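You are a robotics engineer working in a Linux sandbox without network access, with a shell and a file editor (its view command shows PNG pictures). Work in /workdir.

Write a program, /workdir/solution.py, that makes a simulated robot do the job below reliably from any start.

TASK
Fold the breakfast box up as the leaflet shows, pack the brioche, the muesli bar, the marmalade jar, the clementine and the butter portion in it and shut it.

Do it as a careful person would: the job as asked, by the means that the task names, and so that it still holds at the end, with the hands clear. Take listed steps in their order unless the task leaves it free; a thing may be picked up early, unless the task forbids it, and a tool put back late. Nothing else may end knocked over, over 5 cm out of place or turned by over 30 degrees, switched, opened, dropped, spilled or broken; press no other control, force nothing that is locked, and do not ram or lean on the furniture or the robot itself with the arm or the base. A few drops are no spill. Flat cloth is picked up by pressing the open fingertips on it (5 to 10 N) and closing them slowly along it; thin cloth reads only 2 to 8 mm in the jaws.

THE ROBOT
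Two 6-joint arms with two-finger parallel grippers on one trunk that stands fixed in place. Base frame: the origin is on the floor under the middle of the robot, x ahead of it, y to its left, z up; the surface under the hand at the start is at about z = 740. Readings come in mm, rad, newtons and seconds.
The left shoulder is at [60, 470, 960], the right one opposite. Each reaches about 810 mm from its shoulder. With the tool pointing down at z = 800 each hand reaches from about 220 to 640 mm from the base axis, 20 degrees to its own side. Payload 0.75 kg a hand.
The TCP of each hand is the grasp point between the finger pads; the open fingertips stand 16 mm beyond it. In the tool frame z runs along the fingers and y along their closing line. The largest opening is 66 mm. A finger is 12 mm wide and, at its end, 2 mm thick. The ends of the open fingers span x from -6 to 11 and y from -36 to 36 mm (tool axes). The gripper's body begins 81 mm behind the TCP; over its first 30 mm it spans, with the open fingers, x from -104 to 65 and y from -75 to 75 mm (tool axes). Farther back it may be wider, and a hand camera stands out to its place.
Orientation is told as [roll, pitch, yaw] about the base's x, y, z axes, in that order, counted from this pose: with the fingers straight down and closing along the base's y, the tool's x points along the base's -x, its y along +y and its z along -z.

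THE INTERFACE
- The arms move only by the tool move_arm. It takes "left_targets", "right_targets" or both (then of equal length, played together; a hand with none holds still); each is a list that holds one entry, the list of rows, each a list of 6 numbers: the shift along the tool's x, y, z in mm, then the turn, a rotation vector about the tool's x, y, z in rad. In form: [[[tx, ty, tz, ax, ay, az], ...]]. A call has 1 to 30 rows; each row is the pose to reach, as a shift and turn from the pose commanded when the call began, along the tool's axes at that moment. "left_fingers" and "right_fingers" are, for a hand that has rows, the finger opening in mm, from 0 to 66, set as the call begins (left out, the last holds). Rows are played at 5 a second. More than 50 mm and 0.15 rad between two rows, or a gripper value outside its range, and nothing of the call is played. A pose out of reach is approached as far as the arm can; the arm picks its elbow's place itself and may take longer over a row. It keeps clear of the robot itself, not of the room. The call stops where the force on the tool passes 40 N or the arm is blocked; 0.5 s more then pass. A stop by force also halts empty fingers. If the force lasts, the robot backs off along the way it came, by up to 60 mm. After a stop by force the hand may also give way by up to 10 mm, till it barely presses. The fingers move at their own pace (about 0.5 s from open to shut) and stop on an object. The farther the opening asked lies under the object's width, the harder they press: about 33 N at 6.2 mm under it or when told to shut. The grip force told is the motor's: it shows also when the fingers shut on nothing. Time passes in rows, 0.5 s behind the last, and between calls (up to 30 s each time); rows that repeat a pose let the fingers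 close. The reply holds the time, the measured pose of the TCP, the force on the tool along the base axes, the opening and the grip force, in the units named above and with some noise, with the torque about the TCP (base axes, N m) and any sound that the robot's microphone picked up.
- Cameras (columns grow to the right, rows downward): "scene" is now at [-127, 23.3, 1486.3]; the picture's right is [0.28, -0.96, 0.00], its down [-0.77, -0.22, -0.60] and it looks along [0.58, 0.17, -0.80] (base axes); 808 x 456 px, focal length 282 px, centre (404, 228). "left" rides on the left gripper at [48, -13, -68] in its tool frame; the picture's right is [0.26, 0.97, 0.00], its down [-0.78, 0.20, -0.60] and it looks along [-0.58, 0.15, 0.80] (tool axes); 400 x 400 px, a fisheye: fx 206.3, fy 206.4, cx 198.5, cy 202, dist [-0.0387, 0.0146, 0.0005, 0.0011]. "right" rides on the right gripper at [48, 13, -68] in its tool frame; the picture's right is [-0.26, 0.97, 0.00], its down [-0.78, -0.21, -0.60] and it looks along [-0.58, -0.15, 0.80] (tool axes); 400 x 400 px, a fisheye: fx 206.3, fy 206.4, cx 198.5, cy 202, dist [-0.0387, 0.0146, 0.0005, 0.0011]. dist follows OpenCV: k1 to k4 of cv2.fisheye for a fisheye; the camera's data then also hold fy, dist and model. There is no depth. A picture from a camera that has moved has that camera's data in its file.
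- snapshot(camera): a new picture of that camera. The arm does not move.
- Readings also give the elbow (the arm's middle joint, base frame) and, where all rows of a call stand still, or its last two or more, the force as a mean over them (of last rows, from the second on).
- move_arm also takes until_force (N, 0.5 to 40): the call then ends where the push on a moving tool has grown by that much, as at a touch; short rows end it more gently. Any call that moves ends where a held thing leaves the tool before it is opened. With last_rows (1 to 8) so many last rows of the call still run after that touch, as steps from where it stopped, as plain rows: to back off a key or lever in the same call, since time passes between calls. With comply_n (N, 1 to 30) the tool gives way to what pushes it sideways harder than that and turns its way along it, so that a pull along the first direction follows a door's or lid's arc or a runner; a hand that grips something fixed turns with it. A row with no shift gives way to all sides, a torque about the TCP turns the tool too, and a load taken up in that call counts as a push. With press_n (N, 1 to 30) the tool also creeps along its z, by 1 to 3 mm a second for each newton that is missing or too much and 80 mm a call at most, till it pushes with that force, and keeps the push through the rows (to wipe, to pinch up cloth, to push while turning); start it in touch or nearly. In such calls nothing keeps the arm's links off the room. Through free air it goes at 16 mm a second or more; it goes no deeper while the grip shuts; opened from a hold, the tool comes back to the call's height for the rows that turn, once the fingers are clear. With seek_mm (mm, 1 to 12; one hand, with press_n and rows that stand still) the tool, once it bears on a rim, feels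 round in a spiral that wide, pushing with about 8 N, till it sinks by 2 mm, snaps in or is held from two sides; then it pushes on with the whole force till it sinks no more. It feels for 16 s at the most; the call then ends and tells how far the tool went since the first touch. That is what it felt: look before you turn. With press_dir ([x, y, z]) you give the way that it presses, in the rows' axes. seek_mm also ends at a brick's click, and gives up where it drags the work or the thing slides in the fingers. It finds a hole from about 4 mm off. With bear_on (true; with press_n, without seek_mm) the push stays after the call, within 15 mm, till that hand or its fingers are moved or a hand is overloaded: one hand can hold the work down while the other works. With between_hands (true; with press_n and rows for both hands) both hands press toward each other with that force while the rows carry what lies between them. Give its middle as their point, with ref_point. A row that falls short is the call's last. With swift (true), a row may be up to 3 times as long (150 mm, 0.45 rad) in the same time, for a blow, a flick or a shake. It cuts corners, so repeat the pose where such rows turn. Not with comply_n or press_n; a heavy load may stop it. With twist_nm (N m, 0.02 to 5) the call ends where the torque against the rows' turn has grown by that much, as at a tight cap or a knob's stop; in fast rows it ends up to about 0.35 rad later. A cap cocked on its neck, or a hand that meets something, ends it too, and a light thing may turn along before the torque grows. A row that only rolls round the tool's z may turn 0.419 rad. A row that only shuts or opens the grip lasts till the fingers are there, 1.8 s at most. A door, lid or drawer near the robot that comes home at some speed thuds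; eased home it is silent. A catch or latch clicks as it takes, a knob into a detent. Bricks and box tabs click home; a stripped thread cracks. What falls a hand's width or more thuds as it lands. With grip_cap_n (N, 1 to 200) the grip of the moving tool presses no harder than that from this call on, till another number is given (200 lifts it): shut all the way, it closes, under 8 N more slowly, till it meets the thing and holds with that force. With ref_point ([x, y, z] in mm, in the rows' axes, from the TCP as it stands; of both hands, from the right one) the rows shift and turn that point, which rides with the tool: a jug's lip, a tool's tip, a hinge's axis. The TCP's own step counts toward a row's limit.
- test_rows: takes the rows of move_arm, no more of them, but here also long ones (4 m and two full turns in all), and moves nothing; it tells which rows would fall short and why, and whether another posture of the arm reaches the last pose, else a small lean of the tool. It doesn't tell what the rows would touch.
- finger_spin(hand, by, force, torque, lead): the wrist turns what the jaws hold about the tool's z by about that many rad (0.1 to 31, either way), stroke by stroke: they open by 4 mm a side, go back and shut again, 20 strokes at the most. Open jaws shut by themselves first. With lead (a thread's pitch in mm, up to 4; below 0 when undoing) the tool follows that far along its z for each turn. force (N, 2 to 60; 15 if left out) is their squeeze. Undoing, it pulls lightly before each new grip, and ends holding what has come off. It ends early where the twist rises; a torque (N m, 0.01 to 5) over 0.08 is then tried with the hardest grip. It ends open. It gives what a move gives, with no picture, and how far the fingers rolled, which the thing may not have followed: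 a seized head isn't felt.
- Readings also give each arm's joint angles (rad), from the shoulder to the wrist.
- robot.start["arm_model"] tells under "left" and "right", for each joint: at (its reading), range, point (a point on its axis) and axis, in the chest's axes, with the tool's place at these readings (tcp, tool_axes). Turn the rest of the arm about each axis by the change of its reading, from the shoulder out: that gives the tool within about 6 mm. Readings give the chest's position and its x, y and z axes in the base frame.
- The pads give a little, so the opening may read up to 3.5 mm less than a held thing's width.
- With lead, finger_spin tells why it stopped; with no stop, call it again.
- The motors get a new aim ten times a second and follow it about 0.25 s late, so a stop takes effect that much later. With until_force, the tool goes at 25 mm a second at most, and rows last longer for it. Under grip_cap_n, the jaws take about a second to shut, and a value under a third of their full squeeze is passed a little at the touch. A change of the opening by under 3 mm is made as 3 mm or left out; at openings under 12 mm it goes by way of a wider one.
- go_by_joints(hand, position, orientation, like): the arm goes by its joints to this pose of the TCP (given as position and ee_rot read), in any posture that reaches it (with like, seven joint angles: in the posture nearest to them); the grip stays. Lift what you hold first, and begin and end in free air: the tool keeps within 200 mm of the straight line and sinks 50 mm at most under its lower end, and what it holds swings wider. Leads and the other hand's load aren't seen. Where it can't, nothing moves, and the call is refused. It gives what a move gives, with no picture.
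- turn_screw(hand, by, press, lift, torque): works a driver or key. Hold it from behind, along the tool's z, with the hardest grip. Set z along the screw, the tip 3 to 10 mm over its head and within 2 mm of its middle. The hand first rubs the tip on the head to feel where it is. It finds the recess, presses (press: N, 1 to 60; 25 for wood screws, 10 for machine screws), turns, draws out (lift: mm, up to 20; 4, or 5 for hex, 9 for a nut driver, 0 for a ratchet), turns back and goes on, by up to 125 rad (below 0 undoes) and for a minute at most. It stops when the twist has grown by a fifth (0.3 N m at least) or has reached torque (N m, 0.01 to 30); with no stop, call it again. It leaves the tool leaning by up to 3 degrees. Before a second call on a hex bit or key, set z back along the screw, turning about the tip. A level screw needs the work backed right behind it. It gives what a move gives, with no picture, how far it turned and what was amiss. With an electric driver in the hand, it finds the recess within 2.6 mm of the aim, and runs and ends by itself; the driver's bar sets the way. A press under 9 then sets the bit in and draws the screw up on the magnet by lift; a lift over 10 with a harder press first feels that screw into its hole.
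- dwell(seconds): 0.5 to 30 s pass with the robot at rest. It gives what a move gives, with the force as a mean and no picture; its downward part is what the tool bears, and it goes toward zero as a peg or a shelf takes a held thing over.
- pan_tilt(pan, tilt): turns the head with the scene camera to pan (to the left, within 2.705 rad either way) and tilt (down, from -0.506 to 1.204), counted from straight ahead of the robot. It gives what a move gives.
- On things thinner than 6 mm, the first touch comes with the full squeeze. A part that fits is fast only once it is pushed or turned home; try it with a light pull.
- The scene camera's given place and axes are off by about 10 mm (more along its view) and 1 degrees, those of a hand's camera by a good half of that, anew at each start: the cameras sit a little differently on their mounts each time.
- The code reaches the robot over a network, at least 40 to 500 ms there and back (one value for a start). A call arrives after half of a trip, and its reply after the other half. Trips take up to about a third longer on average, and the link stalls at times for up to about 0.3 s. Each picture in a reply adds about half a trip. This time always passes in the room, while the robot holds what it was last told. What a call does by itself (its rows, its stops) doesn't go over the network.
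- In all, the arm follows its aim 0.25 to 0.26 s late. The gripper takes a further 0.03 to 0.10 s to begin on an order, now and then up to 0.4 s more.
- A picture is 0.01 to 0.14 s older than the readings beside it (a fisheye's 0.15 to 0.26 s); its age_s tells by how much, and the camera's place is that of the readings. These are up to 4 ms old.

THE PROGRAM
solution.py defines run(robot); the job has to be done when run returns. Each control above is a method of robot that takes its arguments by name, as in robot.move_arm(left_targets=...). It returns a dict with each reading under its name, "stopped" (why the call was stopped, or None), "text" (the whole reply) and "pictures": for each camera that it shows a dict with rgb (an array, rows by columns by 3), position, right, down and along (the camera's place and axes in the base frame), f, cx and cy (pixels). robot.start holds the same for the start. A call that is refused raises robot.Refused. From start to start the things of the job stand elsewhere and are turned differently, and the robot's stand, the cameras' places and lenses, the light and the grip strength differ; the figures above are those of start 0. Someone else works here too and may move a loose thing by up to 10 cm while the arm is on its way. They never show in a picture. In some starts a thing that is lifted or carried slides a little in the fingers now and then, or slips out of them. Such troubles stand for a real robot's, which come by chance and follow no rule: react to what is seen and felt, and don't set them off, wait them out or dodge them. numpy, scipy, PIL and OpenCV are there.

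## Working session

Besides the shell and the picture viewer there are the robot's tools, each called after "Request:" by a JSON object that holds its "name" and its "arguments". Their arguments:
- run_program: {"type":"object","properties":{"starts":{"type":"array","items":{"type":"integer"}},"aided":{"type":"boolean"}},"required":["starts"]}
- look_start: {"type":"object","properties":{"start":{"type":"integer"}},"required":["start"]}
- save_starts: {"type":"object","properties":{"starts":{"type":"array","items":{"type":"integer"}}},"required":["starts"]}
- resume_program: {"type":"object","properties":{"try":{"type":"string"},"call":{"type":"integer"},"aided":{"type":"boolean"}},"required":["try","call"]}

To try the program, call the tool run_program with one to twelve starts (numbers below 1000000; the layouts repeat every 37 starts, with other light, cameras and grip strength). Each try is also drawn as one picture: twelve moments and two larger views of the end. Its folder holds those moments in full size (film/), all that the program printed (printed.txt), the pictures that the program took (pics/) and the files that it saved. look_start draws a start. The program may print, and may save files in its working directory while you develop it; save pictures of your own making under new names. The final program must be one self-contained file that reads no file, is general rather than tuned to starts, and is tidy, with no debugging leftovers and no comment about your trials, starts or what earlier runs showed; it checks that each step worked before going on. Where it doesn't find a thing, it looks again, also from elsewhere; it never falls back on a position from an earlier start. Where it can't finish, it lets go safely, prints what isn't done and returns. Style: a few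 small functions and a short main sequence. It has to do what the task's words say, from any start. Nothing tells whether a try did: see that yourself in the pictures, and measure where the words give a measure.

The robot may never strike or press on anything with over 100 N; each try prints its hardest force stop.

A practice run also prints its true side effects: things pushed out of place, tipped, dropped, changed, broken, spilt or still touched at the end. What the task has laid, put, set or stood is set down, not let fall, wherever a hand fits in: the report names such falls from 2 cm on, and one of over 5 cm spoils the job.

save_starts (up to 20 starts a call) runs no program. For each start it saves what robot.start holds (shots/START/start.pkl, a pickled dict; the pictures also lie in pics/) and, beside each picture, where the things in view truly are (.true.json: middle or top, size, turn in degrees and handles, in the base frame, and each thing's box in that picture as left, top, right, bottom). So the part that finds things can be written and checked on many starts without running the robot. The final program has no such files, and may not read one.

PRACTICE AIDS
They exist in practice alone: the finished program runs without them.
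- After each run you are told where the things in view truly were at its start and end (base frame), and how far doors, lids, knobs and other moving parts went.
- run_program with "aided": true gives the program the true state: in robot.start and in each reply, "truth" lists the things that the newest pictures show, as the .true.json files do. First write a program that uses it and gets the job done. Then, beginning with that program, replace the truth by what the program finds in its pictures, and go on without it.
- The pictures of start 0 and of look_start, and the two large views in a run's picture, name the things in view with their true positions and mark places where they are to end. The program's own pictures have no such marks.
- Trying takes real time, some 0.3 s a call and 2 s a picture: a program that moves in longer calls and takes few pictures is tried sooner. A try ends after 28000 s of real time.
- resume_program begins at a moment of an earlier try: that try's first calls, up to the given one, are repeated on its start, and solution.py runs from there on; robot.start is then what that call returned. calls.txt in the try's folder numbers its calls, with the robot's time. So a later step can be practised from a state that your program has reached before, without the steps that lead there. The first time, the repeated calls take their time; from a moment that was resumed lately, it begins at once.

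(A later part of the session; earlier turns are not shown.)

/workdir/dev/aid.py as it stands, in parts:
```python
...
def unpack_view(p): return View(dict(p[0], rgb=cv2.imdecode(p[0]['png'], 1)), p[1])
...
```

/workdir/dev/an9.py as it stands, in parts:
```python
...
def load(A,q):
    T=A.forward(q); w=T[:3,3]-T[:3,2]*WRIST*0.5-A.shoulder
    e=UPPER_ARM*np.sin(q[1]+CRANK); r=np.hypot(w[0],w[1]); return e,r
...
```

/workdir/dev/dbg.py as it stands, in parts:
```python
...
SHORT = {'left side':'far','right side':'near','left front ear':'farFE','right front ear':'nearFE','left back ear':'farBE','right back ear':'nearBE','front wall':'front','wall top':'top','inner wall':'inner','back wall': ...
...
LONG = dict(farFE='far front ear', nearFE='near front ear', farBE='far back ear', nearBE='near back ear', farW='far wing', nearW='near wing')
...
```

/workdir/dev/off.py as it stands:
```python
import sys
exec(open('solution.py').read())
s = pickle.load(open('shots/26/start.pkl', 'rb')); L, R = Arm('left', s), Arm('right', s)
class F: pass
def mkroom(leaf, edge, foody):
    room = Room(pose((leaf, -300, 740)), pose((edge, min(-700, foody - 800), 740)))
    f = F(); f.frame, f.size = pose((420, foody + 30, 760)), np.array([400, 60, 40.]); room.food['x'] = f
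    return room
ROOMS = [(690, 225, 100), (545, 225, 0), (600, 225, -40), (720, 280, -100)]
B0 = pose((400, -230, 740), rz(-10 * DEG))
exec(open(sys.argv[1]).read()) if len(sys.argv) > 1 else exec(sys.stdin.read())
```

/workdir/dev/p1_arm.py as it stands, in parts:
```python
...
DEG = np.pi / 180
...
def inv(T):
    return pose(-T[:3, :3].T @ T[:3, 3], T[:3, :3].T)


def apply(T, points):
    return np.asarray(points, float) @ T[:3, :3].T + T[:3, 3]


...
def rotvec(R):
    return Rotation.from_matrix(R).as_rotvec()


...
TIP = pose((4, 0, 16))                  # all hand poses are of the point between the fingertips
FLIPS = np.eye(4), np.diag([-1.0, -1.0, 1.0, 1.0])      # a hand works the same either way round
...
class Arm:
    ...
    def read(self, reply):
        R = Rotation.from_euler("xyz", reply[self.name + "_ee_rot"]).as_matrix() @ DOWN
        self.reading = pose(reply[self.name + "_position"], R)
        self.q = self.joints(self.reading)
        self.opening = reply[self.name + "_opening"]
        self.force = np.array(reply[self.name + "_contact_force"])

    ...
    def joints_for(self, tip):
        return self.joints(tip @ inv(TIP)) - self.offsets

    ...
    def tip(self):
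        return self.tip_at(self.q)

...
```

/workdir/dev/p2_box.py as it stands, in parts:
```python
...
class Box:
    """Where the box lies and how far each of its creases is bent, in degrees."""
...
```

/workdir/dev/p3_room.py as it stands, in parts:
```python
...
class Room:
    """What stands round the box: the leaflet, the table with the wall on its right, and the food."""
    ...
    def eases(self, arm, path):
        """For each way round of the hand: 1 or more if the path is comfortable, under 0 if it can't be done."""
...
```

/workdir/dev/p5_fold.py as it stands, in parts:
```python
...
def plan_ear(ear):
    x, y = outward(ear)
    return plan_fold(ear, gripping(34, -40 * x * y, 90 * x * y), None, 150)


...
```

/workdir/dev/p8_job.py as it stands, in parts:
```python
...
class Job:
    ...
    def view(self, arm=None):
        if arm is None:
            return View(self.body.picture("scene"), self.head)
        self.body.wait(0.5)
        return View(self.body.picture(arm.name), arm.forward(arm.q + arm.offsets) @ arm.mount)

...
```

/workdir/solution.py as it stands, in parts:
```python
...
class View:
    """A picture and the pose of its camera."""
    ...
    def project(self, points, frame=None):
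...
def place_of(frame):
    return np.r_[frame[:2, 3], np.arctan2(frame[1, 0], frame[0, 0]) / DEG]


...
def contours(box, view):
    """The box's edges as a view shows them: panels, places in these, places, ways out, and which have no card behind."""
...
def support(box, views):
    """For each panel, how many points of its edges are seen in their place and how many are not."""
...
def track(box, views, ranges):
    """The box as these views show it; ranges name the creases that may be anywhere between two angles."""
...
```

Request:
{"name": "run_program", "arguments": {"starts": [26,7,3,36,12], "aided": true}}

```text
start 26: the program ran to its end; ended at 671 s after 283 calls; force stops 0; side effects: none; picture: runs/095_start26/film.png
truly, at the start (base frame, mm): breakfast box middle [423.0, -117.0, 741.0], turned 168.0 degrees; brioche middle [413.0, 219.0, 757.0], turned -7.0 degrees; breakfast box inside top [422.0, -119.0, 743.0], turned 168.0 degrees; muesli bar middle [411.0, 337.0, 749.0], turned 127.0 degrees; marmalade jar middle [664.0, 177.0, 760.0], turned 74.0 degrees; clementine middle [554.0, 393.0, 759.0], turned 70.0 degrees; butter portion middle [271.0, 197.0, 748.0], turned 11.0 degrees; breakfast box right side middle [295.0, -90.0, 741.0], turned to 0.0 degrees (shut 90.0, open 0.0); breakfast box right front ear middle [320.0, 30.0, 741.0], turned to -0.0 degrees (shut 90.0, open 0.0); breakfast box right back ear middle [270.0, -210.0, 741.0], turned to 0.0 degrees (shut 90.0, open 0.0); breakfast box front wall middle [449.0, 6.0, 741.0], turned to -0.0 degrees (shut 90.0, open 0.0); breakfast box wall top middle [455.0, 38.0, 741.0], turned to -0.0 degrees (shut 90.0, open 0.0); breakfast box back wall middle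 [397.0, -240.0, 741.0], turned to -0.0 degrees (shut 90.0, open 0.0); breakfast box inner wall middle [462.0, 69.0, 741.0], turned to -0.0 degrees (shut 90.0, open 0.0); breakfast box right lid wing middle [254.0, -337.0, 741.0], turned to 0.0 degrees (shut 90.0, open 0.0); breakfast box left side middle [551.0, -144.0, 741.0], turned to 0.0 degrees (shut 90.0, open 0.0)
truly, at the end (base frame, mm): breakfast box middle [439.0, -164.0, 742.0], turned 161.0 degrees; brioche middle [413.0, 219.0, 757.0], turned -7.0 degrees; breakfast box inside top [439.0, -165.0, 743.0], turned 161.0 degrees; muesli bar middle [411.0, 337.0, 749.0], turned 127.0 degrees; marmalade jar middle [664.0, 177.0, 760.0], turned 74.0 degrees; clementine middle [554.0, 393.0, 759.0], turned 70.0 degrees; butter portion middle [271.0, 197.0, 748.0], turned 11.0 degrees; breakfast box left side middle [540.0, -199.0, 770.0], turned to 80.7 degrees (shut 90.0, open 0.0); breakfast box left back ear middle [481.0, -279.0, 775.0], turned to 85.9 degrees (shut 90.0, open 0.0); breakfast box left front ear middle [552.0, -88.0, 774.0], turned to 58.2 degrees (shut 90.0, open 0.0); breakfast box back wall middle [398.0, -282.0, 742.0], turned to -0.0 degrees (shut 90.0, open 0.0); breakfast box front wall middle [481.0, -45.0, 742.0], turned to 0.2 degrees (shut 90.0, open 0.0); breakfast box wall top middle [492.0, -15.0, 742.0], turned to -0.0 degrees (shut 90.0, open 0.0); breakfast box right back ear middle [333.0, -227.0, 776.0], turned to 86.0 degrees (shut 90.0, open 0.0); breakfast box right front ear middle [396.0, -48.0, 776.0], turned to 87.1 degrees (shut 90.0, open 0.0); breakfast box right side middle [337.0, -128.0, 770.0], turned to 76.7 degrees (shut 90.0, open 0.0)
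truly, parts that move: breakfast box right side turns from 90 (shut) to 0 (open) degrees: 0 at the start, 0 to 134.1 on the way, 76.7 at the end; breakfast box right front ear turns from 90 (shut) to 0 (open) degrees: -0 at the start, -1 to 150 on the way, 87.1 at the end; breakfast box right back ear turns from 90 (shut) to 0 (open) degrees: 0 at the start, 0 to 147.8 on the way, 86 at the end; breakfast box front wall turns from 90 (shut) to 0 (open) degrees: -0 at the start, -0.9 to 0.8 on the way, 0.2 at the end; breakfast box wall top turns from 90 (shut) to 0 (open) degrees: -0 at the start, -0.1 to 0.6 on the way, -0 at the end; breakfast box back wall turns from 90 (shut) to 0 (open) degrees: -0 at the start, -7.1 to 0.3 on the way, -0 at the end; breakfast box inner wall turns from 90 (shut) to 0 (open) degrees: -0 at the start, -0.1 to 0.5 on the way, 0.2 at the end; breakfast box right lid wing turns from 90 (shut) to 0 (open) degrees: 0 at the start, 0 to 0.4 on the way, 0.3 at the end

start 7: the program ran to its end; ended at 248 s after 125 calls; force stops 3, the hardest at 50 N; side effects: none; picture: runs/095_start7/film.png
truly, at the start (base frame, mm): breakfast box middle [435.0, -220.0, 741.0], turned -166.0 degrees; brioche middle [386.0, 236.0, 757.0], turned -118.0 degrees; breakfast box inside top [435.0, -221.0, 743.0], turned -166.0 degrees; muesli bar middle [514.0, 193.0, 749.0], turned 66.0 degrees; marmalade jar middle [598.0, 91.0, 760.0], turned 16.0 degrees; clementine middle [305.0, 34.0, 759.0], turned -4.0 degrees; butter portion middle [303.0, 155.0, 748.0], turned -69.0 degrees; breakfast box front wall middle [404.0, -98.0, 741.0], turned to -0.0 degrees (shut 90.0, open 0.0); breakfast box wall top middle [396.0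, -66.0, 741.0], turned to -0.0 degrees (shut 90.0, open 0.0); breakfast box right front ear middle [278.0, -132.0, 741.0], turned to -0.0 degrees (shut 90.0, open 0.0); breakfast box right side middle [308.0, -251.0, 741.0], turned to 0.0 degrees (shut 90.0, open 0.0); breakfast box inner wall middle [388.0, -35.0, 741.0], turned to -0.0 degrees (shut 90.0, open 0.0); breakfast box left front ear middle [531.0, -69.0, 741.0], turned to -0.0 degrees (shut 90.0, open 0.0); breakfast box left side middle [561.0, -188.0, 741.0], turned to 0.0 degrees (shut 90.0, open 0.0); breakfast box back wall middle [465.0, -342.0, 741.0], turned to -0.0 degrees (shut 90.0, open 0.0); breakfast box right back ear middle [338.0, -370.0, 741.0], turned to 0.0 degrees (shut 90.0, open 0.0)
truly, at the end (base frame, mm): breakfast box middle [517.0, -274.0, 742.0], turned 149.0 degrees; brioche middle [386.0, 236.0, 757.0], turned -118.0 degrees; breakfast box inside top [517.0, -276.0, 743.0], turned 149.0 degrees; muesli bar middle [514.0, 193.0, 749.0], turned 66.0 degrees; marmalade jar middle [598.0, 91.0, 760.0], turned 16.0 degrees; clementine middle [305.0, 34.0, 759.0], turned -4.0 degrees; butter portion middle [303.0, 155.0, 748.0], turned -69.0 degrees; breakfast box right back ear middle [357.0, -317.0, 771.0], turned to 26.2 degrees (shut 90.0, open 0.0); breakfast box back wall middle [452.0, -382.0, 742.0], turned to -0.5 degrees (shut 90.0, open 0.0); breakfast box right side middle [412.0, -210.0, 761.0], turned to 41.0 degrees (shut 90.0, open 0.0); breakfast box right lid wing middle [285.0, -425.0, 742.0], turned to 0.1 degrees (shut 90.0, open 0.0); breakfast box lid middle [389.0, -485.0, 741.0], turned to 0.4 degrees (shut 90.0, open 0.0); breakfast box left back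 ear middle [565.0, -447.0, 742.0], turned to 0.2 degrees (shut 90.0, open 0.0); breakfast box right front ear middle [476.0, -105.0, 760.0], turned to -0.4 degrees (shut 90.0, open 0.0); breakfast box lid flap middle [329.0, -584.0, 742.0], turned to 0.3 degrees (shut 90.0, open 0.0); breakfast box left lid wing middle [490.0, -550.0, 742.0], turned to 1.0 degrees (shut 90.0, open 0.0)
truly, parts that move: breakfast box front wall turns from 90 (shut) to 0 (open) degrees: -0 at the start, -0.2 to -0 on the way, -0.2 at the end; breakfast box wall top turns from 90 (shut) to 0 (open) degrees: -0 at the start, -0 to -0 on the way, -0 at the end; breakfast box right front ear turns from 90 (shut) to 0 (open) degrees: -0 at the start, -0.4 to -0 on the way, -0.4 at the end; breakfast box right side turns from 90 (shut) to 0 (open) degrees: 0 at the start, -0.1 to 76.2 on the way, 41 at the end; breakfast box inner wall turns from 90 (shut) to 0 (open) degrees: -0 at the start, -0 to -0 on the way, -0 at the end; breakfast box left front ear turns from 90 (shut) to 0 (open) degrees: -0 at the start, -0 to -0 on the way, -0 at the end; breakfast box left side turns from 90 (shut) to 0 (open) degrees: 0 at the start, -0.1 to 0 on the way, -0.1 at the end; breakfast box back wall turns from 90 (shut) to 0 (open) degrees: -0 at the start, -5.3 to 0.1 on the way, -0.5 at the end

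start 3: the program ran to its end; ended at 547 s after 248 calls; force stops 1, the hardest at 42 N; side effects: none; picture: runs/095_start3/film.png
truly, at the start (base frame, mm): breakfast box middle [427.0, -372.0, 741.0], turned 145.0 degrees; brioche middle [413.0, 128.0, 757.0], turned 63.0 degrees; breakfast box inside top [426.0, -373.0, 743.0], turned 145.0 degrees; muesli bar middle [468.0, -38.0, 749.0], turned 115.0 degrees; marmalade jar middle [576.0, 115.0, 760.0], turned 137.0 degrees; clementine middle [365.0, -37.0, 759.0], turned -173.0 degrees; butter portion middle [580.0, -35.0, 748.0], turned -107.0 degrees; breakfast box right front ear middle [391.0, -197.0, 741.0], turned to -0.0 degrees (shut 90.0, open 0.0); breakfast box right side middle [320.0, -297.0, 741.0], turned to 0.0 degrees (shut 90.0, open 0.0); breakfast box front wall middle [500.0, -269.0, 741.0], turned to -0.0 degrees (shut 90.0, open 0.0); breakfast box wall top middle [518.0, -243.0, 741.0], turned to -0.0 degrees (shut 90.0, open 0.0); breakfast box inner wall middle [537.0, -217.0, 741.0], turned to -0.0 degrees (shut 90.0, open 0.0); breakfast box right back ear middle [250.0, -397.0, 741.0], turned to 0.0 degrees (shut 90.0, open 0.0); breakfast box back wall middle [355.0, -475.0, 741.0], turned to -0.0 degrees (shut 90.0, open 0.0); breakfast box left front ear middle [604.0, -347.0, 741.0], turned to -0.0 degrees (shut 90.0, open 0.0); breakfast box left side middle [534.0, -447.0, 741.0], turned to 0.0 degrees (shut 90.0, open 0.0)
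truly, at the end (base frame, mm): breakfast box middle [442.0, -159.0, 742.0], turned 154.0 degrees; brioche middle [412.0, 129.0, 757.0], turned 63.0 degrees; breakfast box inside top [441.0, -161.0, 743.0], turned 154.0 degrees; muesli bar middle [543.0, 46.0, 749.0], turned 154.0 degrees; marmalade jar middle [576.0, 115.0, 760.0], turned 137.0 degrees; clementine middle [459.0, 80.0, 761.0], turned -144.0 degrees; butter portion middle [628.0, -36.0, 748.0], turned -113.0 degrees; breakfast box left side middle [538.0, -207.0, 770.0], turned to 79.2 degrees (shut 90.0, open 0.0); breakfast box left back ear middle [470.0, -279.0, 776.0], turned to 86.7 degrees (shut 90.0, open 0.0); breakfast box left front ear middle [554.0, -109.0, 776.0], turned to 86.6 degrees (shut 90.0, open 0.0); breakfast box back wall middle [386.0, -272.0, 742.0], turned to -0.3 degrees (shut 90.0, open 0.0); breakfast box front wall middle [497.0, -47.0, 742.0], turned to 0.1 degrees (shut 90.0, open 0.0); leaflet middle [767.0, -258.0, 873.0], turned -95.0 degrees; breakfast box right back ear middle [333.0, -212.0, 773.0], turned to 86.7 degrees (shut 90.0, open 0.0); breakfast box wall top middle [512.0, -18.0, 742.0], turned to -0.0 degrees (shut 90.0, open 0.0); breakfast box right front ear middle [417.0, -41.0, 773.0], turned to 86.7 degrees (shut 90.0, open 0.0)
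truly, parts that move: breakfast box right front ear turns from 90 (shut) to 0 (open) degrees: -0 at the start, -40.9 to 149.7 on the way, 86.7 at the end; breakfast box right side turns from 90 (shut) to 0 (open) degrees: 0 at the start, -0.1 to 151.9 on the way, 85.8 at the end; breakfast box front wall turns from 90 (shut) to 0 (open) degrees: -0 at the start, -1 to 0.9 on the way, 0.1 at the end; breakfast box wall top turns from 90 (shut) to 0 (open) degrees: -0 at the start, -0.1 to 0.7 on the way, -0 at the end; breakfast box inner wall turns from 90 (shut) to 0 (open) degrees: -0 at the start, -0 to 0.5 on the way, 0.5 at the end; breakfast box right back ear turns from 90 (shut) to 0 (open) degrees: 0 at the start, -41.6 to 149.8 on the way, 86.7 at the end; breakfast box back wall turns from 90 (shut) to 0 (open) degrees: -0 at the start, -5.9 to 0.2 on the way, -0.3 at the end; breakfast box left front ear turns from 90 (shut) to 0 (open) degrees: -0 at the start, -23.3 to 149.5 on the way, 86.6 at the end

start 36: the program ran to its end; ended at 475 s after 208 calls; force stops 0; side effects: none; picture: runs/095_start36/film.png
truly, at the start (base frame, mm): breakfast box middle [425.0, -339.0, 741.0], turned 177.0 degrees; brioche middle [343.0, -73.0, 757.0], turned 143.0 degrees; breakfast box inside top [425.0, -340.0, 743.0], turned 177.0 degrees; muesli bar middle [612.0, -90.0, 749.0], turned -174.0 degrees; marmalade jar middle [545.0, 87.0, 760.0], turned 75.0 degrees; clementine middle [475.0, -1.0, 759.0], turned -134.0 degrees; butter portion middle [685.0, -175.0, 748.0], turned 64.0 degrees; paddle wheel middle [411.0, 570.0, 760.0], turned -93.0 degrees; cereal chute middle [510.0, 564.0, 782.0], turned -93.0 degrees; crumb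 pan middle [365.0, 788.0, 749.0], turned -93.0 degrees; name card middle [432.0, 398.0, 766.0], turned -93.0 degrees; cereal hopper middle [619.0, 538.0, 789.0], turned -93.0 degrees; name card middle [480.0, 396.0, 766.0], turned -93.0 degrees; card holder middle [456.0, 397.0, 748.0], turned -93.0 degrees; breakfast box front wall middle [432.0, -213.0, 741.0], turned to -0.0 degrees (shut 90.0, open 0.0); breakfast box right side middle [295.0, -332.0, 741.0], turned to 0.0 degrees (shut 90.0, open 0.0)
truly, at the end (base frame, mm): breakfast box middle [514.0, -348.0, 742.0], turned 160.0 degrees; brioche middle [289.0, -29.0, 757.0], turned 146.0 degrees; breakfast box inside top [514.0, -349.0, 743.0], turned 160.0 degrees; muesli bar middle [612.0, -90.0, 749.0], turned -174.0 degrees; marmalade jar middle [545.0, 87.0, 760.0], turned 75.0 degrees; clementine middle [475.0, -1.0, 759.0], turned -134.0 degrees; butter portion middle [696.0, -177.0, 748.0], turned 78.0 degrees; breakfast box right back ear middle [361.0, -421.0, 766.0], turned to 10.7 degrees (shut 90.0, open 0.0); breakfast box right side middle [400.0, -305.0, 762.0], turned to 45.2 degrees (shut 90.0, open 0.0); breakfast box back wall middle [471.0, -466.0, 742.0], turned to -0.2 degrees (shut 90.0, open 0.0); breakfast box right lid wing middle [315.0, -541.0, 742.0], turned to 1.0 degrees (shut 90.0, open 0.0); breakfast box lid middle [429.0, -579.0, 741.0], turned to 0.2 degrees (shut 90.0, open 0.0); breakfast box left back ear middle [572.0, -499.0, 770.0], turned to -4.4 degrees (shut 90.0, open 0.0); breakfast box right front ear middle [442.0, -190.0, 762.0], turned to 0.2 degrees (shut 90.0, open 0.0); breakfast box left side middle [612.0, -384.0, 771.0], turned to 84.6 degrees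 (shut 90.0, open 0.0); breakfast box lid flap middle [389.0, -688.0, 742.0], turned to 0.1 degrees (shut 90.0, open 0.0)
truly, parts that move: breakfast box front wall turns from 90 (shut) to 0 (open) degrees: -0 at the start, -0.6 to 1 on the way, 0 at the end; breakfast box right side turns from 90 (shut) to 0 (open) degrees: 0 at the start, -0.1 to 82.7 on the way, 45.2 at the end; breakfast box back wall turns from 90 (shut) to 0 (open) degrees: -0 at the start, -6.9 to 0.4 on the way, -0.2 at the end; breakfast box left back ear turns from 90 (shut) to 0 (open) degrees: 0 at the start, -30.3 to 51.4 on the way, -4.4 at the end; breakfast box right back ear turns from 90 (shut) to 0 (open) degrees: 0 at the start, 0 to 53.1 on the way, 10.7 at the end; breakfast box left side turns from 90 (shut) to 0 (open) degrees: 0 at the start, -0.5 to 148.7 on the way, 84.6 at the end; breakfast box lid turns from 90 (shut) to 0 (open) degrees: 0 at the start, -2.3 to 5.3 on the way, 0.2 at the end; breakfast box left lid wing turns from 90 (shut) to 0 (open) degrees: 0 at the start, 0 to 0.7 on the way, 0.5 at the end

start 12: the program ran to its end; ended at 641 s after 257 calls; force stops 0; side effects: none; picture: runs/095_start12/film.png
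truly, at the start (base frame, mm): breakfast box middle [323.0, -70.0, 741.0], turned -174.0 degrees; brioche middle [386.0, 334.0, 757.0], turned -118.0 degrees; breakfast box inside top [323.0, -72.0, 743.0], turned -174.0 degrees; muesli bar middle [596.0, 299.0, 749.0], turned 87.0 degrees; marmalade jar middle [608.0, 126.0, 760.0], turned 90.0 degrees; clementine middle [518.0, 130.0, 759.0], turned 10.0 degrees; butter portion middle [489.0, 202.0, 748.0], turned 21.0 degrees; breakfast box back wall middle [337.0, -195.0, 741.0], turned to -0.0 degrees (shut 90.0, open 0.0); breakfast box left side middle [453.0, -56.0, 741.0], turned to 0.0 degrees (shut 90.0, open 0.0); breakfast box front wall middle [309.0, 55.0, 741.0], turned to -0.0 degrees (shut 90.0, open 0.0); breakfast box right side middle [193.0, -85.0, 741.0], turned to 0.0 degrees (shut 90.0, open 0.0); breakfast box left back ear middle [466.0, -178.0, 741.0], turned to 0.0 degrees (shut 90.0, open 0.0); breakfast box wall top middle [305.0, 87.0, 741.0], turned to -0.0 degrees (shut 90.0, open 0.0); breakfast box left front ear middle [439.0, 66.0, 741.0], turned to -0.0 degrees (shut 90.0, open 0.0); breakfast box right back ear middle [206.0, -207.0, 741.0], turned to 0.0 degrees (shut 90.0, open 0.0); breakfast box right front ear middle [180.0, 37.0, 741.0], turned to -0.0 degrees (shut 90.0, open 0.0)
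truly, at the end (base frame, mm): breakfast box middle [424.0, -144.0, 742.0], turned 165.0 degrees; brioche middle [386.0, 334.0, 757.0], turned -118.0 degrees; breakfast box inside top [423.0, -146.0, 743.0], turned 165.0 degrees; muesli bar middle [596.0, 299.0, 749.0], turned 87.0 degrees; marmalade jar middle [608.0, 126.0, 760.0], turned 90.0 degrees; clementine middle [518.0, 130.0, 759.0], turned 10.0 degrees; butter portion middle [489.0, 202.0, 748.0], turned 21.0 degrees; breakfast box left side middle [526.0, -171.0, 770.0], turned to 81.8 degrees (shut 90.0, open 0.0); breakfast box left back ear middle [474.0, -255.0, 775.0], turned to 86.6 degrees (shut 90.0, open 0.0); breakfast box left front ear middle [522.0, -71.0, 774.0], turned to 84.5 degrees (shut 90.0, open 0.0); leaflet middle [710.0, -165.0, 873.0], turned -91.0 degrees; breakfast box back wall middle [392.0, -266.0, 742.0], turned to -0.1 degrees (shut 90.0, open 0.0); breakfast box front wall middle [456.0, -22.0, 742.0], turned to -0.0 degrees (shut 90.0, open 0.0); breakfast box right back ear middle [328.0, -217.0, 773.0], turned to 87.2 degrees (shut 90.0, open 0.0); breakfast box right front ear middle [376.0, -34.0, 773.0], turned to 87.3 degrees (shut 90.0, open 0.0); breakfast box wall top middle [464.0, 9.0, 742.0], turned to 0.5 degrees (shut 90.0, open 0.0)
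truly, parts that move: breakfast box back wall turns from 90 (shut) to 0 (open) degrees: -0 at the start, -7.6 to 0.3 on the way, -0.1 at the end; breakfast box left side turns from 90 (shut) to 0 (open) degrees: 0 at the start, -0.1 to 148.5 on the way, 81.8 at the end; breakfast box front wall turns from 90 (shut) to 0 (open) degrees: -0 at the start, -2.4 to 0.9 on the way, -0 at the end; breakfast box right side turns from 90 (shut) to 0 (open) degrees: 0 at the start, -0.1 to 148.1 on the way, 85.7 at the end; breakfast box left back ear turns from 90 (shut) to 0 (open) degrees: 0 at the start, -29.7 to 148.4 on the way, 86.6 at the end; breakfast box wall top turns from 90 (shut) to 0 (open) degrees: -0 at the start, -0.1 to 0.8 on the way, 0.5 at the end; breakfast box left front ear turns from 90 (shut) to 0 (open) degrees: -0 at the start, -28.2 to 144.6 on the way, 84.5 at the end; breakfast box right back ear turns from 90 (shut) to 0 (open) degrees: 0 at the start, -28.4 to 149.6 on the way, 87.2 at the end
```

```bash
cd /workdir; for s in 26 7 3 36 12; do echo "--- $s"; grep -A1 -E '^low|!!|Trouble|place_front' runs/095_start$s/log.txt | cut -c1-170; tail -3 runs/095_start$s/log.txt | cut -c1-150; done
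```

```text
--- 26
  !! right hand out of reach, approached as far as the arm can: row 9 (row 9: joint 2 at its end (1 is at the shoulder); short by 5.0 mm and 0.0 rad)
low e[0 0 0] F[5 4 5] o15 box[493, -186, 742] -11 t0 near=133 nearBE=0 
  look 102 box[511, -193, 742] -13 t0 near=70 nearBE=9 
--
  !! right hand out of reach, approached as far as the arm can: row 23 (row 23: joint 2 at its end (1 is at the shoulder); short by 6.0 mm and 0.035 rad)
  look 115 box[515, -195, 742] -12 t0 near=78  ERR [-8.6  3.5 -0.1] {'near': (86, 78), 'near back ear': (6, 9), 'far': (8, 1)}
--
low e[ 5 -1 -1] F[ 5 -1 18] o18 box[354, -202, 741] -3 t0 far=142 farBE=-11 farFE=-11 
  look 203 box[342, -200, 742] -2 t0 far=86 farBE=-3  ERR [ 3.8 -1.5  0. ] {}
--
  !! right hand out of reach, approached as far as the arm can: row 6 (row 6: joint 6 at its end (1 is at the shoulder); short by 5.0 mm and 0.087 rad)
  !! right hand out of reach, approached as far as the arm can: row 1 (row 1: joint 6 at its end (1 is at the shoulder); short by 5.0 mm and 0.087 rad)
  look 270 box[455, -299, 742] 14 t0 farFE=58 far=81 nearBE=86 
== place_front 270 t=641
frame [ 440. -160.  -21.] foot 1.7 [2.0, 0.9, 1.1, 2.9] 1s
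  look 283 box[439, -164, 742] -19 t0 
frame [ 439. -162.  -20.] foot 1.8 [2.0, 0.7, 1.1, 2.9] 1s
== end 283 t=670
--- 7
  !! stopped in row 15 (right hand): the force on the tool passed its limit at 40 N (the readings are from after the stop); the commanded pose is now the measured on
roll e[0 0 0] F[2 2 3] o61 box[435, -220, 742] 15 t0 nearBE=8 
--
  !! stopped in row 15 (right hand): the force on the tool passed its limit at 50 N (the readings are from after the stop); the commanded pose is now the measured on
roll e[0 0 0] F[-2  0 10] o60 box[435, -219, 742] 15 t0 
--
  !! stopped in row 9 (right hand): the force on the tool passed its limit at 44 N (the readings are from after the stop); the commanded pose is now the measured one
pinch e[0 0 0] F[1 0 1] o63 box[435, -218, 742] 15 t0 nearBE=14 
--
    raise Trouble("the fingers find no ear")
<run_path>.Trouble: the fingers find no ear

    raise Trouble("the fingers find no ear")
<run_path>.Trouble: the fingers find no ear

--- 3
  !! stopped in row 12 (right hand): the force on the tool passed its limit at 42 N (the readings are from after the stop); the commanded pose is now the measured on
low e[0 0 0] F[-4  1  8] o17 box[367, -341, 743] -32 t1 far=101 back=-4 
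  look 90 box[352, -335, 742] -32 t0 far=50 farBE=24 back=-0  ERR [ 3.4  0.7 -0. ] {'far': (54, 50)}
--
low e[ 2 -4 -2] F[ 5 -4 19] o16 box[347, -333, 741] -33 t0 far=140 farBE=-6 farFE=-7 
  look 104 box[338, -326, 742] -32 t0 far=80 farBE=-3  ERR [ 6.6 -1.6 -0.4] {'far': (87, 80)}
--
low e[ 0 -2 -3] F[-9 -5 29] o19 box[451, -323, 741] 19 t0 near=144 nearFE=-14 nearBE=-14 
  look 168 box[459, -320, 741] 18 t0 near=88 nearFE=-17 nearBE=-12 
--
== place_front 236 t=525
frame [ 440. -160.  -28.] foot 0.6 [0.9, 0.9, 1.2, 3.7] 1s
  look 248 box[442, -159, 742] -26 t0 
frame [ 439. -162.  -27.] foot 0.6 [1.2, 0.9, 1.3, 3.6] 1s
== end 248 t=546
--- 36
low e[18 -9 26] F[-1 -8 34] o17 box[346, -313, 741] -28 t0 far=88 
  look 102 box[329, -301, 742] -28 t0 far=55  ERR [ 0.8  1.9 -0.1] {'far front ear': (-8, 0)}
--
low e[ -5  -1 -10] F[3 0 6] o13 box[312, -291, 741] -29 t0 far=55 
  look 117 box[311, -290, 742] -29 t0 far=44 
--
low e[ 1 -3 -2] F[ 2 -3 23] o17 box[309, -289, 741] -30 t0 far=144 farBE=-14 farFE=-13 
  look 131 box[302, -283, 742] -30 t0 far=87 farBE=-4 farFE=-12  ERR [ 4.1 -3.1 -0.2] {'far front ear': (-8, -12), 'far': (91, 87)}
--
    raise Trouble("the fingers find no ear")
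<run_path>.Trouble: the fingers find no ear

    raise Trouble("the fingers find no ear")
<run_path>.Trouble: the fingers find no ear

--- 12
low e[5 1 2] F[ 7  4 19] o16 box[279, -147, 741] 9 t0 far=142 farBE=-10 farFE=-9 
  look 111 box[268, -148, 742] 9 t0 far=87 farBE=-4 farFE=-11 
--
  !! right hand out of reach, approached as far as the arm can: row 15 (row 15: joint 2 at its end (1 is at the shoulder); short by 4.0 mm and 0.0 rad)
low e[0 0 0] F[-6 -5 20] o16 box[454, -168, 741] 2 t0 near=144 nearFE=-14 nearBE=-15 
  look 177 box[459, -169, 742] 2 t0 near=87 nearFE=-11 nearBE=-4 
--
== place_front 245 t=614
frame [ 425. -140.  -14.] foot 0.9 [1.4, 0.8, 0.7, 2.7] 1s
  look 257 box[424, -144, 742] -15 t0 far=82 
frame [ 424. -141.  -14.] foot 0.9 [1.4, 0.7, 0.9, 2.7] 1s
== end 257 t=640
```

```bash
cd /workdir && sed -n '8,52p' runs/095_start26/log.txt | cut -c1-150; echo; sed -n '2,40p' runs/095_start7/log.txt | cut -c1-130; echo;  sed -n '2,75p' runs/095_start36/log.txt | cut -c1-140
```

```text
frame [ 440. -180.   -7.] foot 2.1 [1.1, 1.8] 0s
  look 56 box[424, -112, 742] -11 t0 
  look 63 box[436, -176, 742] -6 t0 
frame [ 436. -177.   -7.] foot 2.0 [1.1, 1.7] 0s
  look 67 box[436, -176, 742] -6 t0 
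  look 75 box[446, -172, 742] -6 t0 nearBE=22 near=26 
  look 80 box[446, -172, 742] -6 t0  ERR [ 3.2 -0.7 -0.2] {'near': (22, 26)}
  look 88 box[482, -186, 742] -12 t0 nearBE=25 near=44  ERR [ 3.8 -1.  -0.3] {'near': (39, 44)}
  look 92 box[482, -186, 742] -12 t0  ERR [ 2.3 -1.7 -0.4] {'near': (39, 44)}
shut e[ 3  0 -1] F[-4 -4  2] o3 box[493, -186, 742] -12 t0 near=81 
  !! right hand out of reach, approached as far as the arm can: row 9 (row 9: joint 2 at its end (1 is at the shoulder); short by 5.0 mm and 0.0 rad)
low e[0 0 0] F[5 4 5] o15 box[493, -186, 742] -11 t0 near=133 nearBE=0 
  look 102 box[511, -193, 742] -13 t0 near=70 nearBE=9 
  look 107 box[511, -193, 742] -13 t0 
shut e[-2  1 -3] F[-5 -6  1] o2 box[510, -192, 742] -13 t0 near=87 
  !! right hand out of reach, approached as far as the arm can: row 23 (row 23: joint 2 at its end (1 is at the shoulder); short by 6.0 mm and 0.035 r
  look 115 box[515, -195, 742] -12 t0 near=78  ERR [-8.6  3.5 -0.1] {'near': (86, 78), 'near back ear': (6, 9), 'far': (8, 1)}
frame [ 395. -220.   -7.] foot 1.2 [0.7, 1.2] 1s
  look 119 box[515, -195, 742] -12 t0  ERR [-3.5  2.3 -0.1] {'near': (81, 78), 'far': (5, 1)}
  look 126 box[397, -221, 742] -6 t0 
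frame [ 410. -200.    0.] foot 2.1 [0.6, 1.2] 1s
  look 130 box[397, -221, 742] -6 t0 
  look 137 box[410, -198, 742] 0 t0 
frame [ 408. -199.   -0.] foot 2.0 [0.6, 0.9] 1s
  look 142 box[410, -198, 742] 0 t0 
pinch e[ 0 -4  0] F[-10  -5  21] o61 box[410, -201, 742] 0 t0 farBE=2 
roll e[ 5 -3  2] F[-11  -8  14] o56 box[413, -200, 742] 0 t0 farBE=51 
  look 152 box[413, -199, 742] 0 t0 farBE=25 
frame [ 410. -200.   -7.] foot 1.8 [2.3, 1.0] 0s
  look 157 box[413, -199, 742] 0 t0 
  look 164 box[405, -202, 742] -6 t0 
frame [ 406. -202.   -6.] foot 1.7 [2.2, 0.9] 0s
  look 169 box[405, -202, 742] -6 t0 
  look 177 box[395, -199, 742] -8 t0 farBE=20 far=27 
  look 181 box[395, -199, 742] -8 t0 
  look 189 box[354, -204, 742] -2 t0 farBE=25 far=43 
  look 193 box[354, -204, 742] -2 t0 
shut e[1 1 0] F[4 2 0] o4 box[347, -203, 741] -1 t0 far=78 
low e[ 5 -1 -1] F[ 5 -1 18] o18 box[354, -202, 741] -3 t0 far=142 farBE=-11 farFE=-11 
  look 203 box[342, -200, 742] -2 t0 far=86 farBE=-3  ERR [ 3.8 -1.5  0. ] {}
== fold_ears 203 t=446
frame [ 455. -300.   14.] foot 0.9 [1.1, 2.5, 1.1, 0.9, 1.7, 2.5] 0s
  look 208 box[342, -200, 742] -2 t0 
  look 215 box[455, -300, 742] 14 t0 far=85  ERR [ 3.  -1.2  0.1] {}
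frame [ 455. -300.   14.] foot 0.9 [1.1, 2.1, 1.4, 1.1, 1.0, 2.1] 0s

== raise_sides 36 t=57
frame [ 437. -223.   14.] foot 0.8 [2.3, 3.8] 0s
  look 41 box[435, -220, 741] 14 t0 
pinch e[-2 -2  1] F[-8 -5 26] o63 box[435, -220, 742] 14 t0 nearBE=2 
  !! stopped in row 15 (right hand): the force on the tool passed its limit at 40 N (the readings are from after the stop); the co
roll e[0 0 0] F[2 2 3] o61 box[435, -220, 742] 15 t0 nearBE=8 
  look 51 box[435, -220, 742] 15 t0 
  look 55 box[435, -220, 742] 15 t0 
pinch e[ 0 -2  1] F[-6 -5 35] o61 box[435, -219, 742] 15 t0 nearBE=11 
  !! stopped in row 15 (right hand): the force on the tool passed its limit at 50 N (the readings are from after the stop); the co
roll e[0 0 0] F[-2  0 10] o60 box[435, -219, 742] 15 t0 
  look 65 box[435, -219, 742] 15 t0 
  look 69 box[435, -219, 742] 15 t0 
  !! stopped in row 9 (right hand): the force on the tool passed its limit at 44 N (the readings are from after the stop); the com
pinch e[0 0 0] F[1 0 1] o63 box[435, -218, 742] 15 t0 nearBE=14 
roll e[0 2 2] F[-5 -3 24] o58 box[435, -218, 742] 15 t0 nearBE=64 
  look 79 box[433, -216, 742] 15 t0 nearBE=33 
frame [ 435. -219.   14.] foot 0.8 [1.5, 1.9] 1s
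  look 83 box[433, -216, 742] 15 t0 
  look 91 box[443, -207, 742] 16 t0 nearBE=32 near=22  ERR [-0.8 -1.2  0.1] {'near': (19, 22)}
  look 95 box[443, -207, 742] 16 t0  ERR [-0.7  0.1  0. ] {'near': (19, 22)}
  look 103 box[488, -210, 742] 6 t0 near=39  ERR [-0.3  0.2 -0. ] {'near back ear': (36, 33), 'near': (34, 39)}
  look 107 box[488, -210, 742] 6 t0  ERR [ 0.2  0.7 -0.1] {'near': (34, 39)}
  look 114 box[504, -232, 742] -8 t0 nearBE=26 near=41  ERR [ 1.5  0.3 -0.3] {'near back ear': (32, 26), 'near': (36, 41)}
  look 122 box[514, -255, 742] -21 t0  ERR [ 0.4  0.1 -0.2] {'near back ear': (30, 26), 'near': (36, 41)}
Traceback (most recent call last):
  File "solution.py", line 1358, in steps
    for step in ss: mark(job, step.__name__); step(job)
                                              ~~~~^^^^^
  File "solution.py", line 960, in raise_sides
    lever_side(job, ear)
    ~~~~~~~~~~^^^^^^^^^^
  File "solution.py", line 912, in lever_side
    path = take_ear(job, arm, plan_raise_side(ear))
  File "solution.py", line 906, in take_ear
    raise Trouble("the fingers find no ear")
<run_path>.Trouble: the fingers find no ear


== raise_sides 36 t=60
frame [ 426. -339.   -3.] foot 0.6 [1.5, 3.2] 0s
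  look 41 box[425, -339, 741] -3 t0 
pinch e[ 0 -3  0] F[-2 -2 22] o62 box[426, -339, 742] -3 t0 farBE=2 
roll e[ 3 -3  2] F[-12  -3  15] o56 box[427, -341, 742] -2 t0 farBE=51 
  look 51 box[427, -340, 742] -2 t0 farBE=25 
frame [ 410. -340.  -28.] foot 0.8 [2.0, 0.7] 0s
  look 56 box[427, -340, 742] -2 t0 
  look 63 box[407, -337, 742] -27 t0 
frame [ 408. -337.  -28.] foot 0.7 [2.1, 0.7] 0s
  look 68 box[407, -337, 742] -27 t0 
  look 76 box[403, -333, 742] -30 t0 farBE=20 far=26 
  look 80 box[403, -333, 742] -30 t0 
  look 88 box[367, -324, 742] -27 t0 farBE=26 far=42 
  look 92 box[367, -324, 742] -27 t0 
shut e[0 0 0] F[ 6  1 -2] o6 box[353, -316, 741] -28 t0 far=68 
low e[18 -9 26] F[-1 -8 34] o17 box[346, -313, 741] -28 t0 far=88 
  look 102 box[329, -301, 742] -28 t0 far=55  ERR [ 0.8  1.9 -0.1] {'far front ear': (-8, 0)}
  look 106 box[329, -301, 742] -28 t0 
shut e[ 9 -3 16] F[ 4  1 -4] o2 box[313, -291, 744] -29 t2 far=57 
low e[ -5  -1 -10] F[3 0 6] o13 box[312, -291, 741] -29 t0 far=55 
  look 117 box[311, -290, 742] -29 t0 far=44 
  look 121 box[311, -290, 742] -29 t0 
shut e[-1  2  0] F[ 5  2 -1] o2 box[308, -287, 741] -29 t0 far=86 
low e[ 1 -3 -2] F[ 2 -3 23] o17 box[309, -289, 741] -30 t0 far=144 farBE=-14 farFE=-13 
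  look 131 box[302, -283, 742] -30 t0 far=87 farBE=-4 farFE=-12  ERR [ 4.1 -3.1 -0.2] {'far front ear': (-8, -12), 'far': (91, 87)}
frame [ 470. -340.  -14.] foot 0.8 [1.6, 3.0] 1s
  look 136 box[302, -283, 742] -30 t0 
  look 143 box[472, -340, 742] -14 t0 far=85 
frame [ 473. -339.  -14.] foot 0.8 [1.6, 2.4] 1s
  look 148 box[472, -340, 742] -14 t0 
pinch e[-2 -1  1] F[-12  -4  36] o61 box[472, -340, 742] -14 t0 nearBE=3 
roll e[-2  0  2] F[-11  -2  24] o59 box[473, -339, 742] -13 t0 nearBE=53 
  look 158 box[476, -334, 742] -13 t0 nearBE=26 
frame [ 476. -335.  -13.] foot 0.8 [1.9, 1.9] 0s
  look 163 box[476, -334, 742] -13 t0 
  look 171 box[483, -330, 742] -12 t0 nearBE=24 near=28 
  look 175 box[483, -330, 742] -12 t0 
  look 183 box[512, -344, 742] -15 t0 nearBE=26 near=44  ERR [13.  -8.5 -0.2] {'near': (35, 44)}
  look 188 box[512, -344, 742] -15 t0  ERR [ 2.6 -1.3 -0.4] {'near': (39, 44)}
  look 196 box[513, -349, 742] -20 t0 nearBE=21 
  look 204 box[513, -349, 742] -20 t0 nearBE=13  ERR [ 0.7 -0.4 -0.1] {'near back ear': (18, 13)}
Traceback (most recent call last):
  File "solution.py", line 1358, in steps
    for step in ss: mark(job, step.__name__); step(job)
                                              ~~~~^^^^^
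  File "solution.py", line 960, in raise_sides
    lever_side(job, ear)
    ~~~~~~~~~~^^^^^^^^^^
  File "solution.py", line 912, in lever_side
    path = take_ear(job, arm, plan_raise_side(ear))
  File "solution.py", line 906, in take_ear
    raise Trouble("the fingers find no ear")
<run_path>.Trouble: the fingers find no ear
```

```bash
cd /workdir && sed -n '52,70p' runs/095_start26/log.txt | cut -c1-150; cat > /tmp/t.py <<'E'
print([j['range'] for j in s['arm_model']['right']['joints']] if 'joints' in s['arm_model']['right'] else s['arm_model']['right'].keys())
d=pickle.load(open('runs/095_start26/log.pkl','rb')); R.offsets=d['cal'][1][0]; room=Room(*d['room'])
e=[e for e in d['log'] if 250<e['n']<270][-1]; b=Box(*e['got']); print(e['n'],{k:round(v) for k,v in b.angles.items()})
p=plan_ear('far front ear')(b); print(room.eases(R,p), room.eases(R,plan_ear('far front ear')(Box(*e['pred']))))
np.set_printoptions(precision=2)
for f in FLIPS: print(R.joints_for(p@f)[::2,5])
E
python dev/off.py /tmp/t.py
cat > dev/t_track.py <<'E'
import os, glob
E=[]; t0=time.time()
for r in sorted(sum((glob.glob('runs/'+g) for g in os.environ['RUNS'].split()), [])):
    d=pickle.load(open(f'{r}/log.pkl','rb'))
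    for e in d['log']:
        if os.environ.get('RANGED') and not e['args']: continue
        views=[unpack_view(p) for p in e['views']]; pred=Box(*e['pred']); true=Box(*e['true'])
        vis={LONG.get(SHORT[t['name'][14:]],SHORT[t['name'][14:]]) for t in e['truth'] if t['name'][14:] in SHORT}
        b=track(pred,views,*(e['args'] or [{}])); s,m=support(b,views); rg=e['args'][0] if e['args'] else {}
        dp=place_of(b.frame)-place_of(true.frame); da={n:(round(b.angles[n]),round(true.angles[n])) for n in vis if abs(b.angles[n]-true.angles[n])>(6 if 'ear' in n else 3) and n in rg}; E.append(np.r_[dp,s.sum(),m.sum(),len(da)])
        if da or (abs(dp)>(4,4,1)).any(): print(r[5:],e['n'],dp,da,int(s.sum()),int(m.sum()))
print(len(E),np.mean(np.abs(E),0),np.min(E,0),np.max(E,0),'%.0fs'%(time.time()-t0))
E
cat >> dev/off.py <<'E'
E
sed -i '$d' dev/off.py; cat >> dev/off.py <<'E'
def entry(run, n): return [e for e in pickle.load(open(f'runs/{run}/log.pkl', 'rb'))['log'] if e['n'] == n][0]
def overlay(view, boxes, k=2, crop=None):
    im = cv2.resize(np.asarray(view.lens['rgb']), None, fx=k, fy=k, interpolation=cv2.INTER_CUBIC)
    for b, c in zip(boxes, ((0, 255, 0), (255, 0, 0), (0, 80, 255))):
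        P = (view.project(contours(b, view)[2]) + .5) * k - .5
        for p in P: cv2.circle(im, tuple(np.clip(p, -9, 5000).round().astype(int).tolist()), 1, c, -1)
    if 'dist' not in view.lens:
        x, y = np.clip(P.mean(0).astype(int) - 400, 0, np.array(im.shape[1::-1]) - 800); im = im[y:y + 800, x:x + 800]
    return im
def show(*ims): cv2.imwrite('/tmp/o.png', np.hstack(ims)[..., ::-1])
exec(open(sys.argv[1]).read()) if len(sys.argv) > 1 else exec(sys.stdin.read())
E
cat > /tmp/t.py <<'E'
e=entry('095_start36',183); v=[unpack_view(p) for p in e['views']]; bs=[Box(*e['true']),Box(*e['got'])]
show(overlay(v[0],bs),overlay(v[1],bs,3))
E
python dev/off.py /tmp/t.py
```

```text
frame [ 455. -300.   14.] foot 0.9 [1.1, 2.1, 1.4, 1.1, 1.0, 2.1] 0s
  look 224 box[455, -300, 742] 14 t0 
  look 236 box[454, -300, 742] 14 t0 farBE=86 
  look 247 box[455, -300, 742] 14 t0 nearFE=87  ERR [3.7 1.2 0.1] {}
  look 258 box[455, -299, 742] 14 t0 
  !! right hand out of reach, approached as far as the arm can: row 6 (row 6: joint 6 at its end (1 is at the shoulder); short by 5.0 mm and 0.087 rad
  !! right hand out of reach, approached as far as the arm can: row 1 (row 1: joint 6 at its end (1 is at the shoulder); short by 5.0 mm and 0.087 rad
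  look 270 box[455, -299, 742] 14 t0 farFE=58 far=81 nearBE=86 
== place_front 270 t=641
frame [ 440. -160.  -21.] foot 1.7 [2.0, 0.9, 1.1, 2.9] 1s
  look 276 box[455, -299, 742] 14 t0  ERR [ 3.4  0.6 -0.2] {}
  look 283 box[439, -164, 742] -19 t0 
frame [ 439. -162.  -20.] foot 1.8 [2.0, 0.7, 1.1, 2.9] 1s
== end 283 t=670
dict_keys(['at', 'range', 'point', 'axis', 'slides', 'tcp', 'tool_axes'])
258 {'floor': 0, 'front': 0, 'top': 0, 'inner': 0, 'back': 1, 'lid': 0, 'flap': 0, 'far': 84, 'far wing': 1, 'far front ear': -9, 'far back ear': 85, 'near': 76, 'near wing': 0, 'near front ear': 86, 'near back ear': 86}
[-0.3  0.8] [-0.6 -0.6]
[-1.07 -1.3  -1.53 -1.76 -2.   -2.24 -2.48 -2.73 -2.98  3.06  2.81  2.57  2.32]
[ 2.06  1.83  1.6   1.37  1.13  0.89  0.65  0.41  0.16 -0.08 -0.32 -0.57 -0.81]
```

View /tmp/o.png

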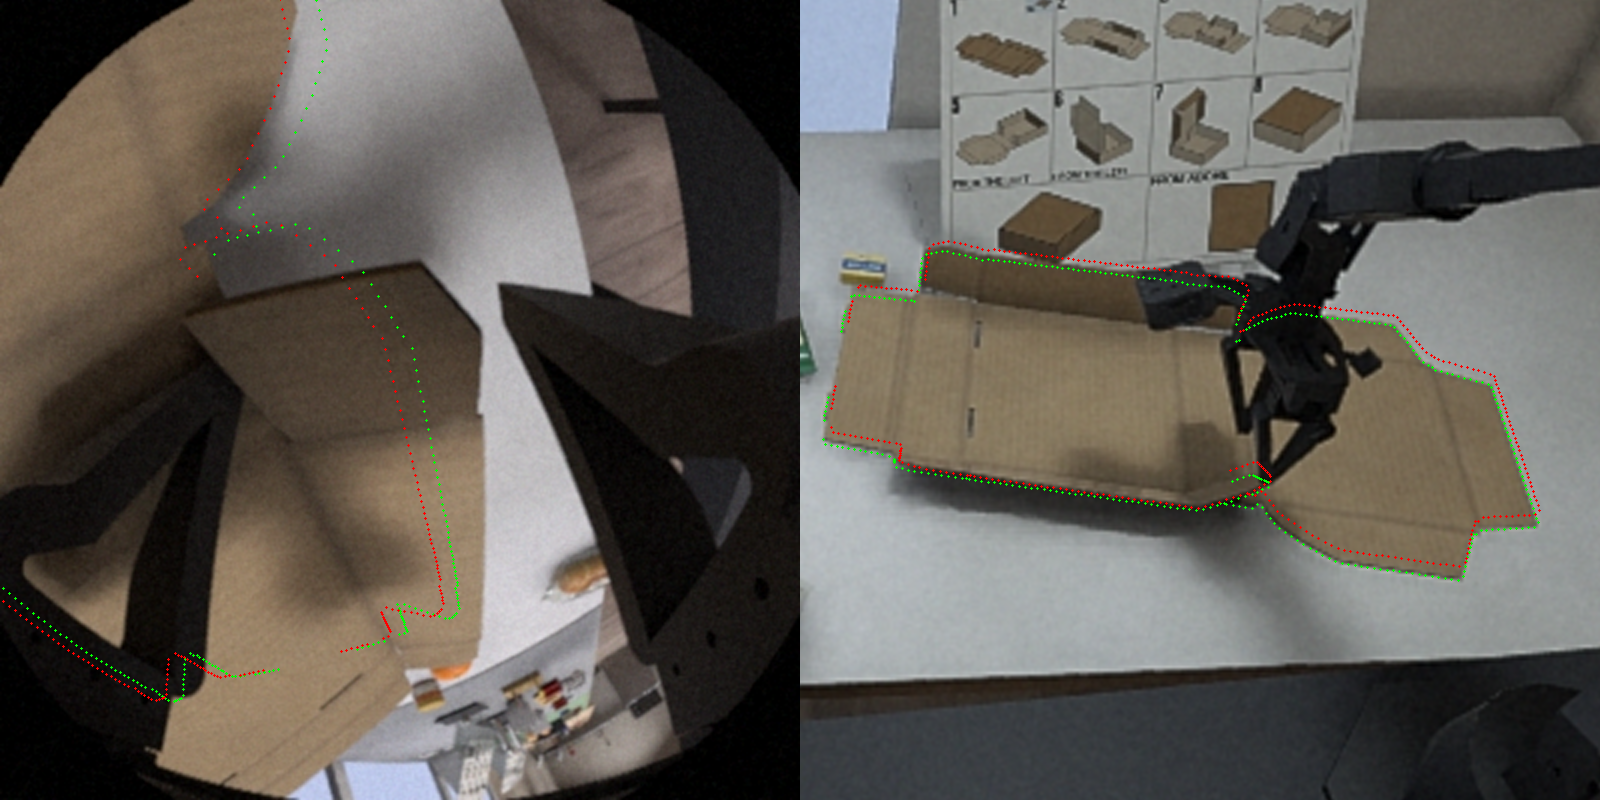

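```bash
cd /workdir && cat > /tmp/t.py <<'E'
print(s['arm_model']['right']['range'])
d=pickle.load(open('runs/095_start36/log.pkl','rb')); print(d['cal'][1][0]*1000)
for e in d['log'][-9:]:
    v=unpack_view(e['views'][0]); g=View(v.lens); D=inv(g.frame)@v.frame; tip=v.frame@inv(d['cal'][1][1])@TIP
    print(e['n'], v.frame[:3,3], D[:3,3], rotvec(D[:3,:3])/DEG, v.lens.get('age_s'), apply(inv(e['true'][0]),tip[:3,3]), {k:round(x) for k,x in e['true'][1].items() if abs(x)>3})
E
python dev/off.py /tmp/t.py; sed -n '175,184p' runs/095_start36/calls.txt
```

```text
[[-3.05433, 3.05433], [-1.81514, 1.22173], [0.0, 0.0], [0.03491, 3.10669], [-3.05433, 3.05433], [-1.8326, 2.19911], [-3.05433, 3.05433]]
[  3.8   6.5 -10.9 -16.   16.6 -49.4]
148 [ 283.4 -406.6  885.1] [ 3.   3.9 -0. ] [ 0.4  2.8 -3.7] 0.197 [-127.2 -123.4   58.8] {'far': 85, 'far front ear': -12, 'far back ear': -4}
158 [ 298.7 -355.2  879. ] [3.2 5.  0.7] [-0.9  2.5 -3.3] 0.21 [-128.7 -123.1   76.9] {'far': 85, 'far front ear': -12, 'far back ear': -4, 'near back ear': 26}
163 [ 296.1 -459.7  900.9] [ 1.   4.2 -0.4] [ 0.9  3.4 -3.2] 0.187 [-128.6 -123.8   75.5] {'far': 85, 'far front ear': -12, 'far back ear': -4, 'near back ear': 26}
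171 [ 343.2 -469.1  917.3] [ 1.3  3.9 -1.3] [ 1.1  3.3 -3. ] 0.195 [-113.4 -125.9   90.2] {'far': 85, 'far front ear': -12, 'far back ear': -4, 'near': 28, 'near back ear': 24}
175 [ 312.  -459.5  902.5] [ 0.8  3.8 -0.5] [ 0.9  3.5 -3.2] 0.2 [-122.3 -123.5   77. ] {'far': 85, 'far front ear': -12, 'far back ear': -4, 'near': 28, 'near back ear': 24}
183 [ 359.7 -470.7  914.4] [ 1.5  4.  -1.3] [ 1.1  3.3 -2.9] 0.188 [-122.3 -124.2   87.4] {'far': 85, 'far front ear': -12, 'far back ear': -4, 'near': 44, 'near back ear': 26}
188 [ 405.3 -405.1  900.8] [ 3.3  1.8 -0. ] [-0.8  3.2 -3.2] 0.192 [-104.6 -126.7   75.1] {'far': 85, 'far front ear': -12, 'far back ear': -4, 'near': 44, 'near back ear': 26}
196 [ 338.4 -462.9  901.6] [ 1.1  3.4 -0.8] [ 0.8  3.4 -3.2] 0.197 [-110.6 -125.7   76.2] {'far': 85, 'far front ear': -12, 'far back ear': -4, 'near': 45, 'near back ear': 21}
204 [ 331.4 -458.5  901.5] [ 1.1  4.1 -0.6] [ 0.9  3.4 -3.2] 0.198 [-115.  -126.7   75.9] {'far': 85, 'far front ear': -12, 'far back ear': -4, 'near': 45, 'near back ear': 13}
175 395.7 s snapshot
176 398.7 s move_arm
177 401.2 s move_arm
178 405.0 s move_arm
179 408.8 s dwell
180 412.6 s move_arm
181 413.8 s dwell
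182 414.0 s snapshot
183 414.4 s snapshot
184 422.9 s move_arm
```

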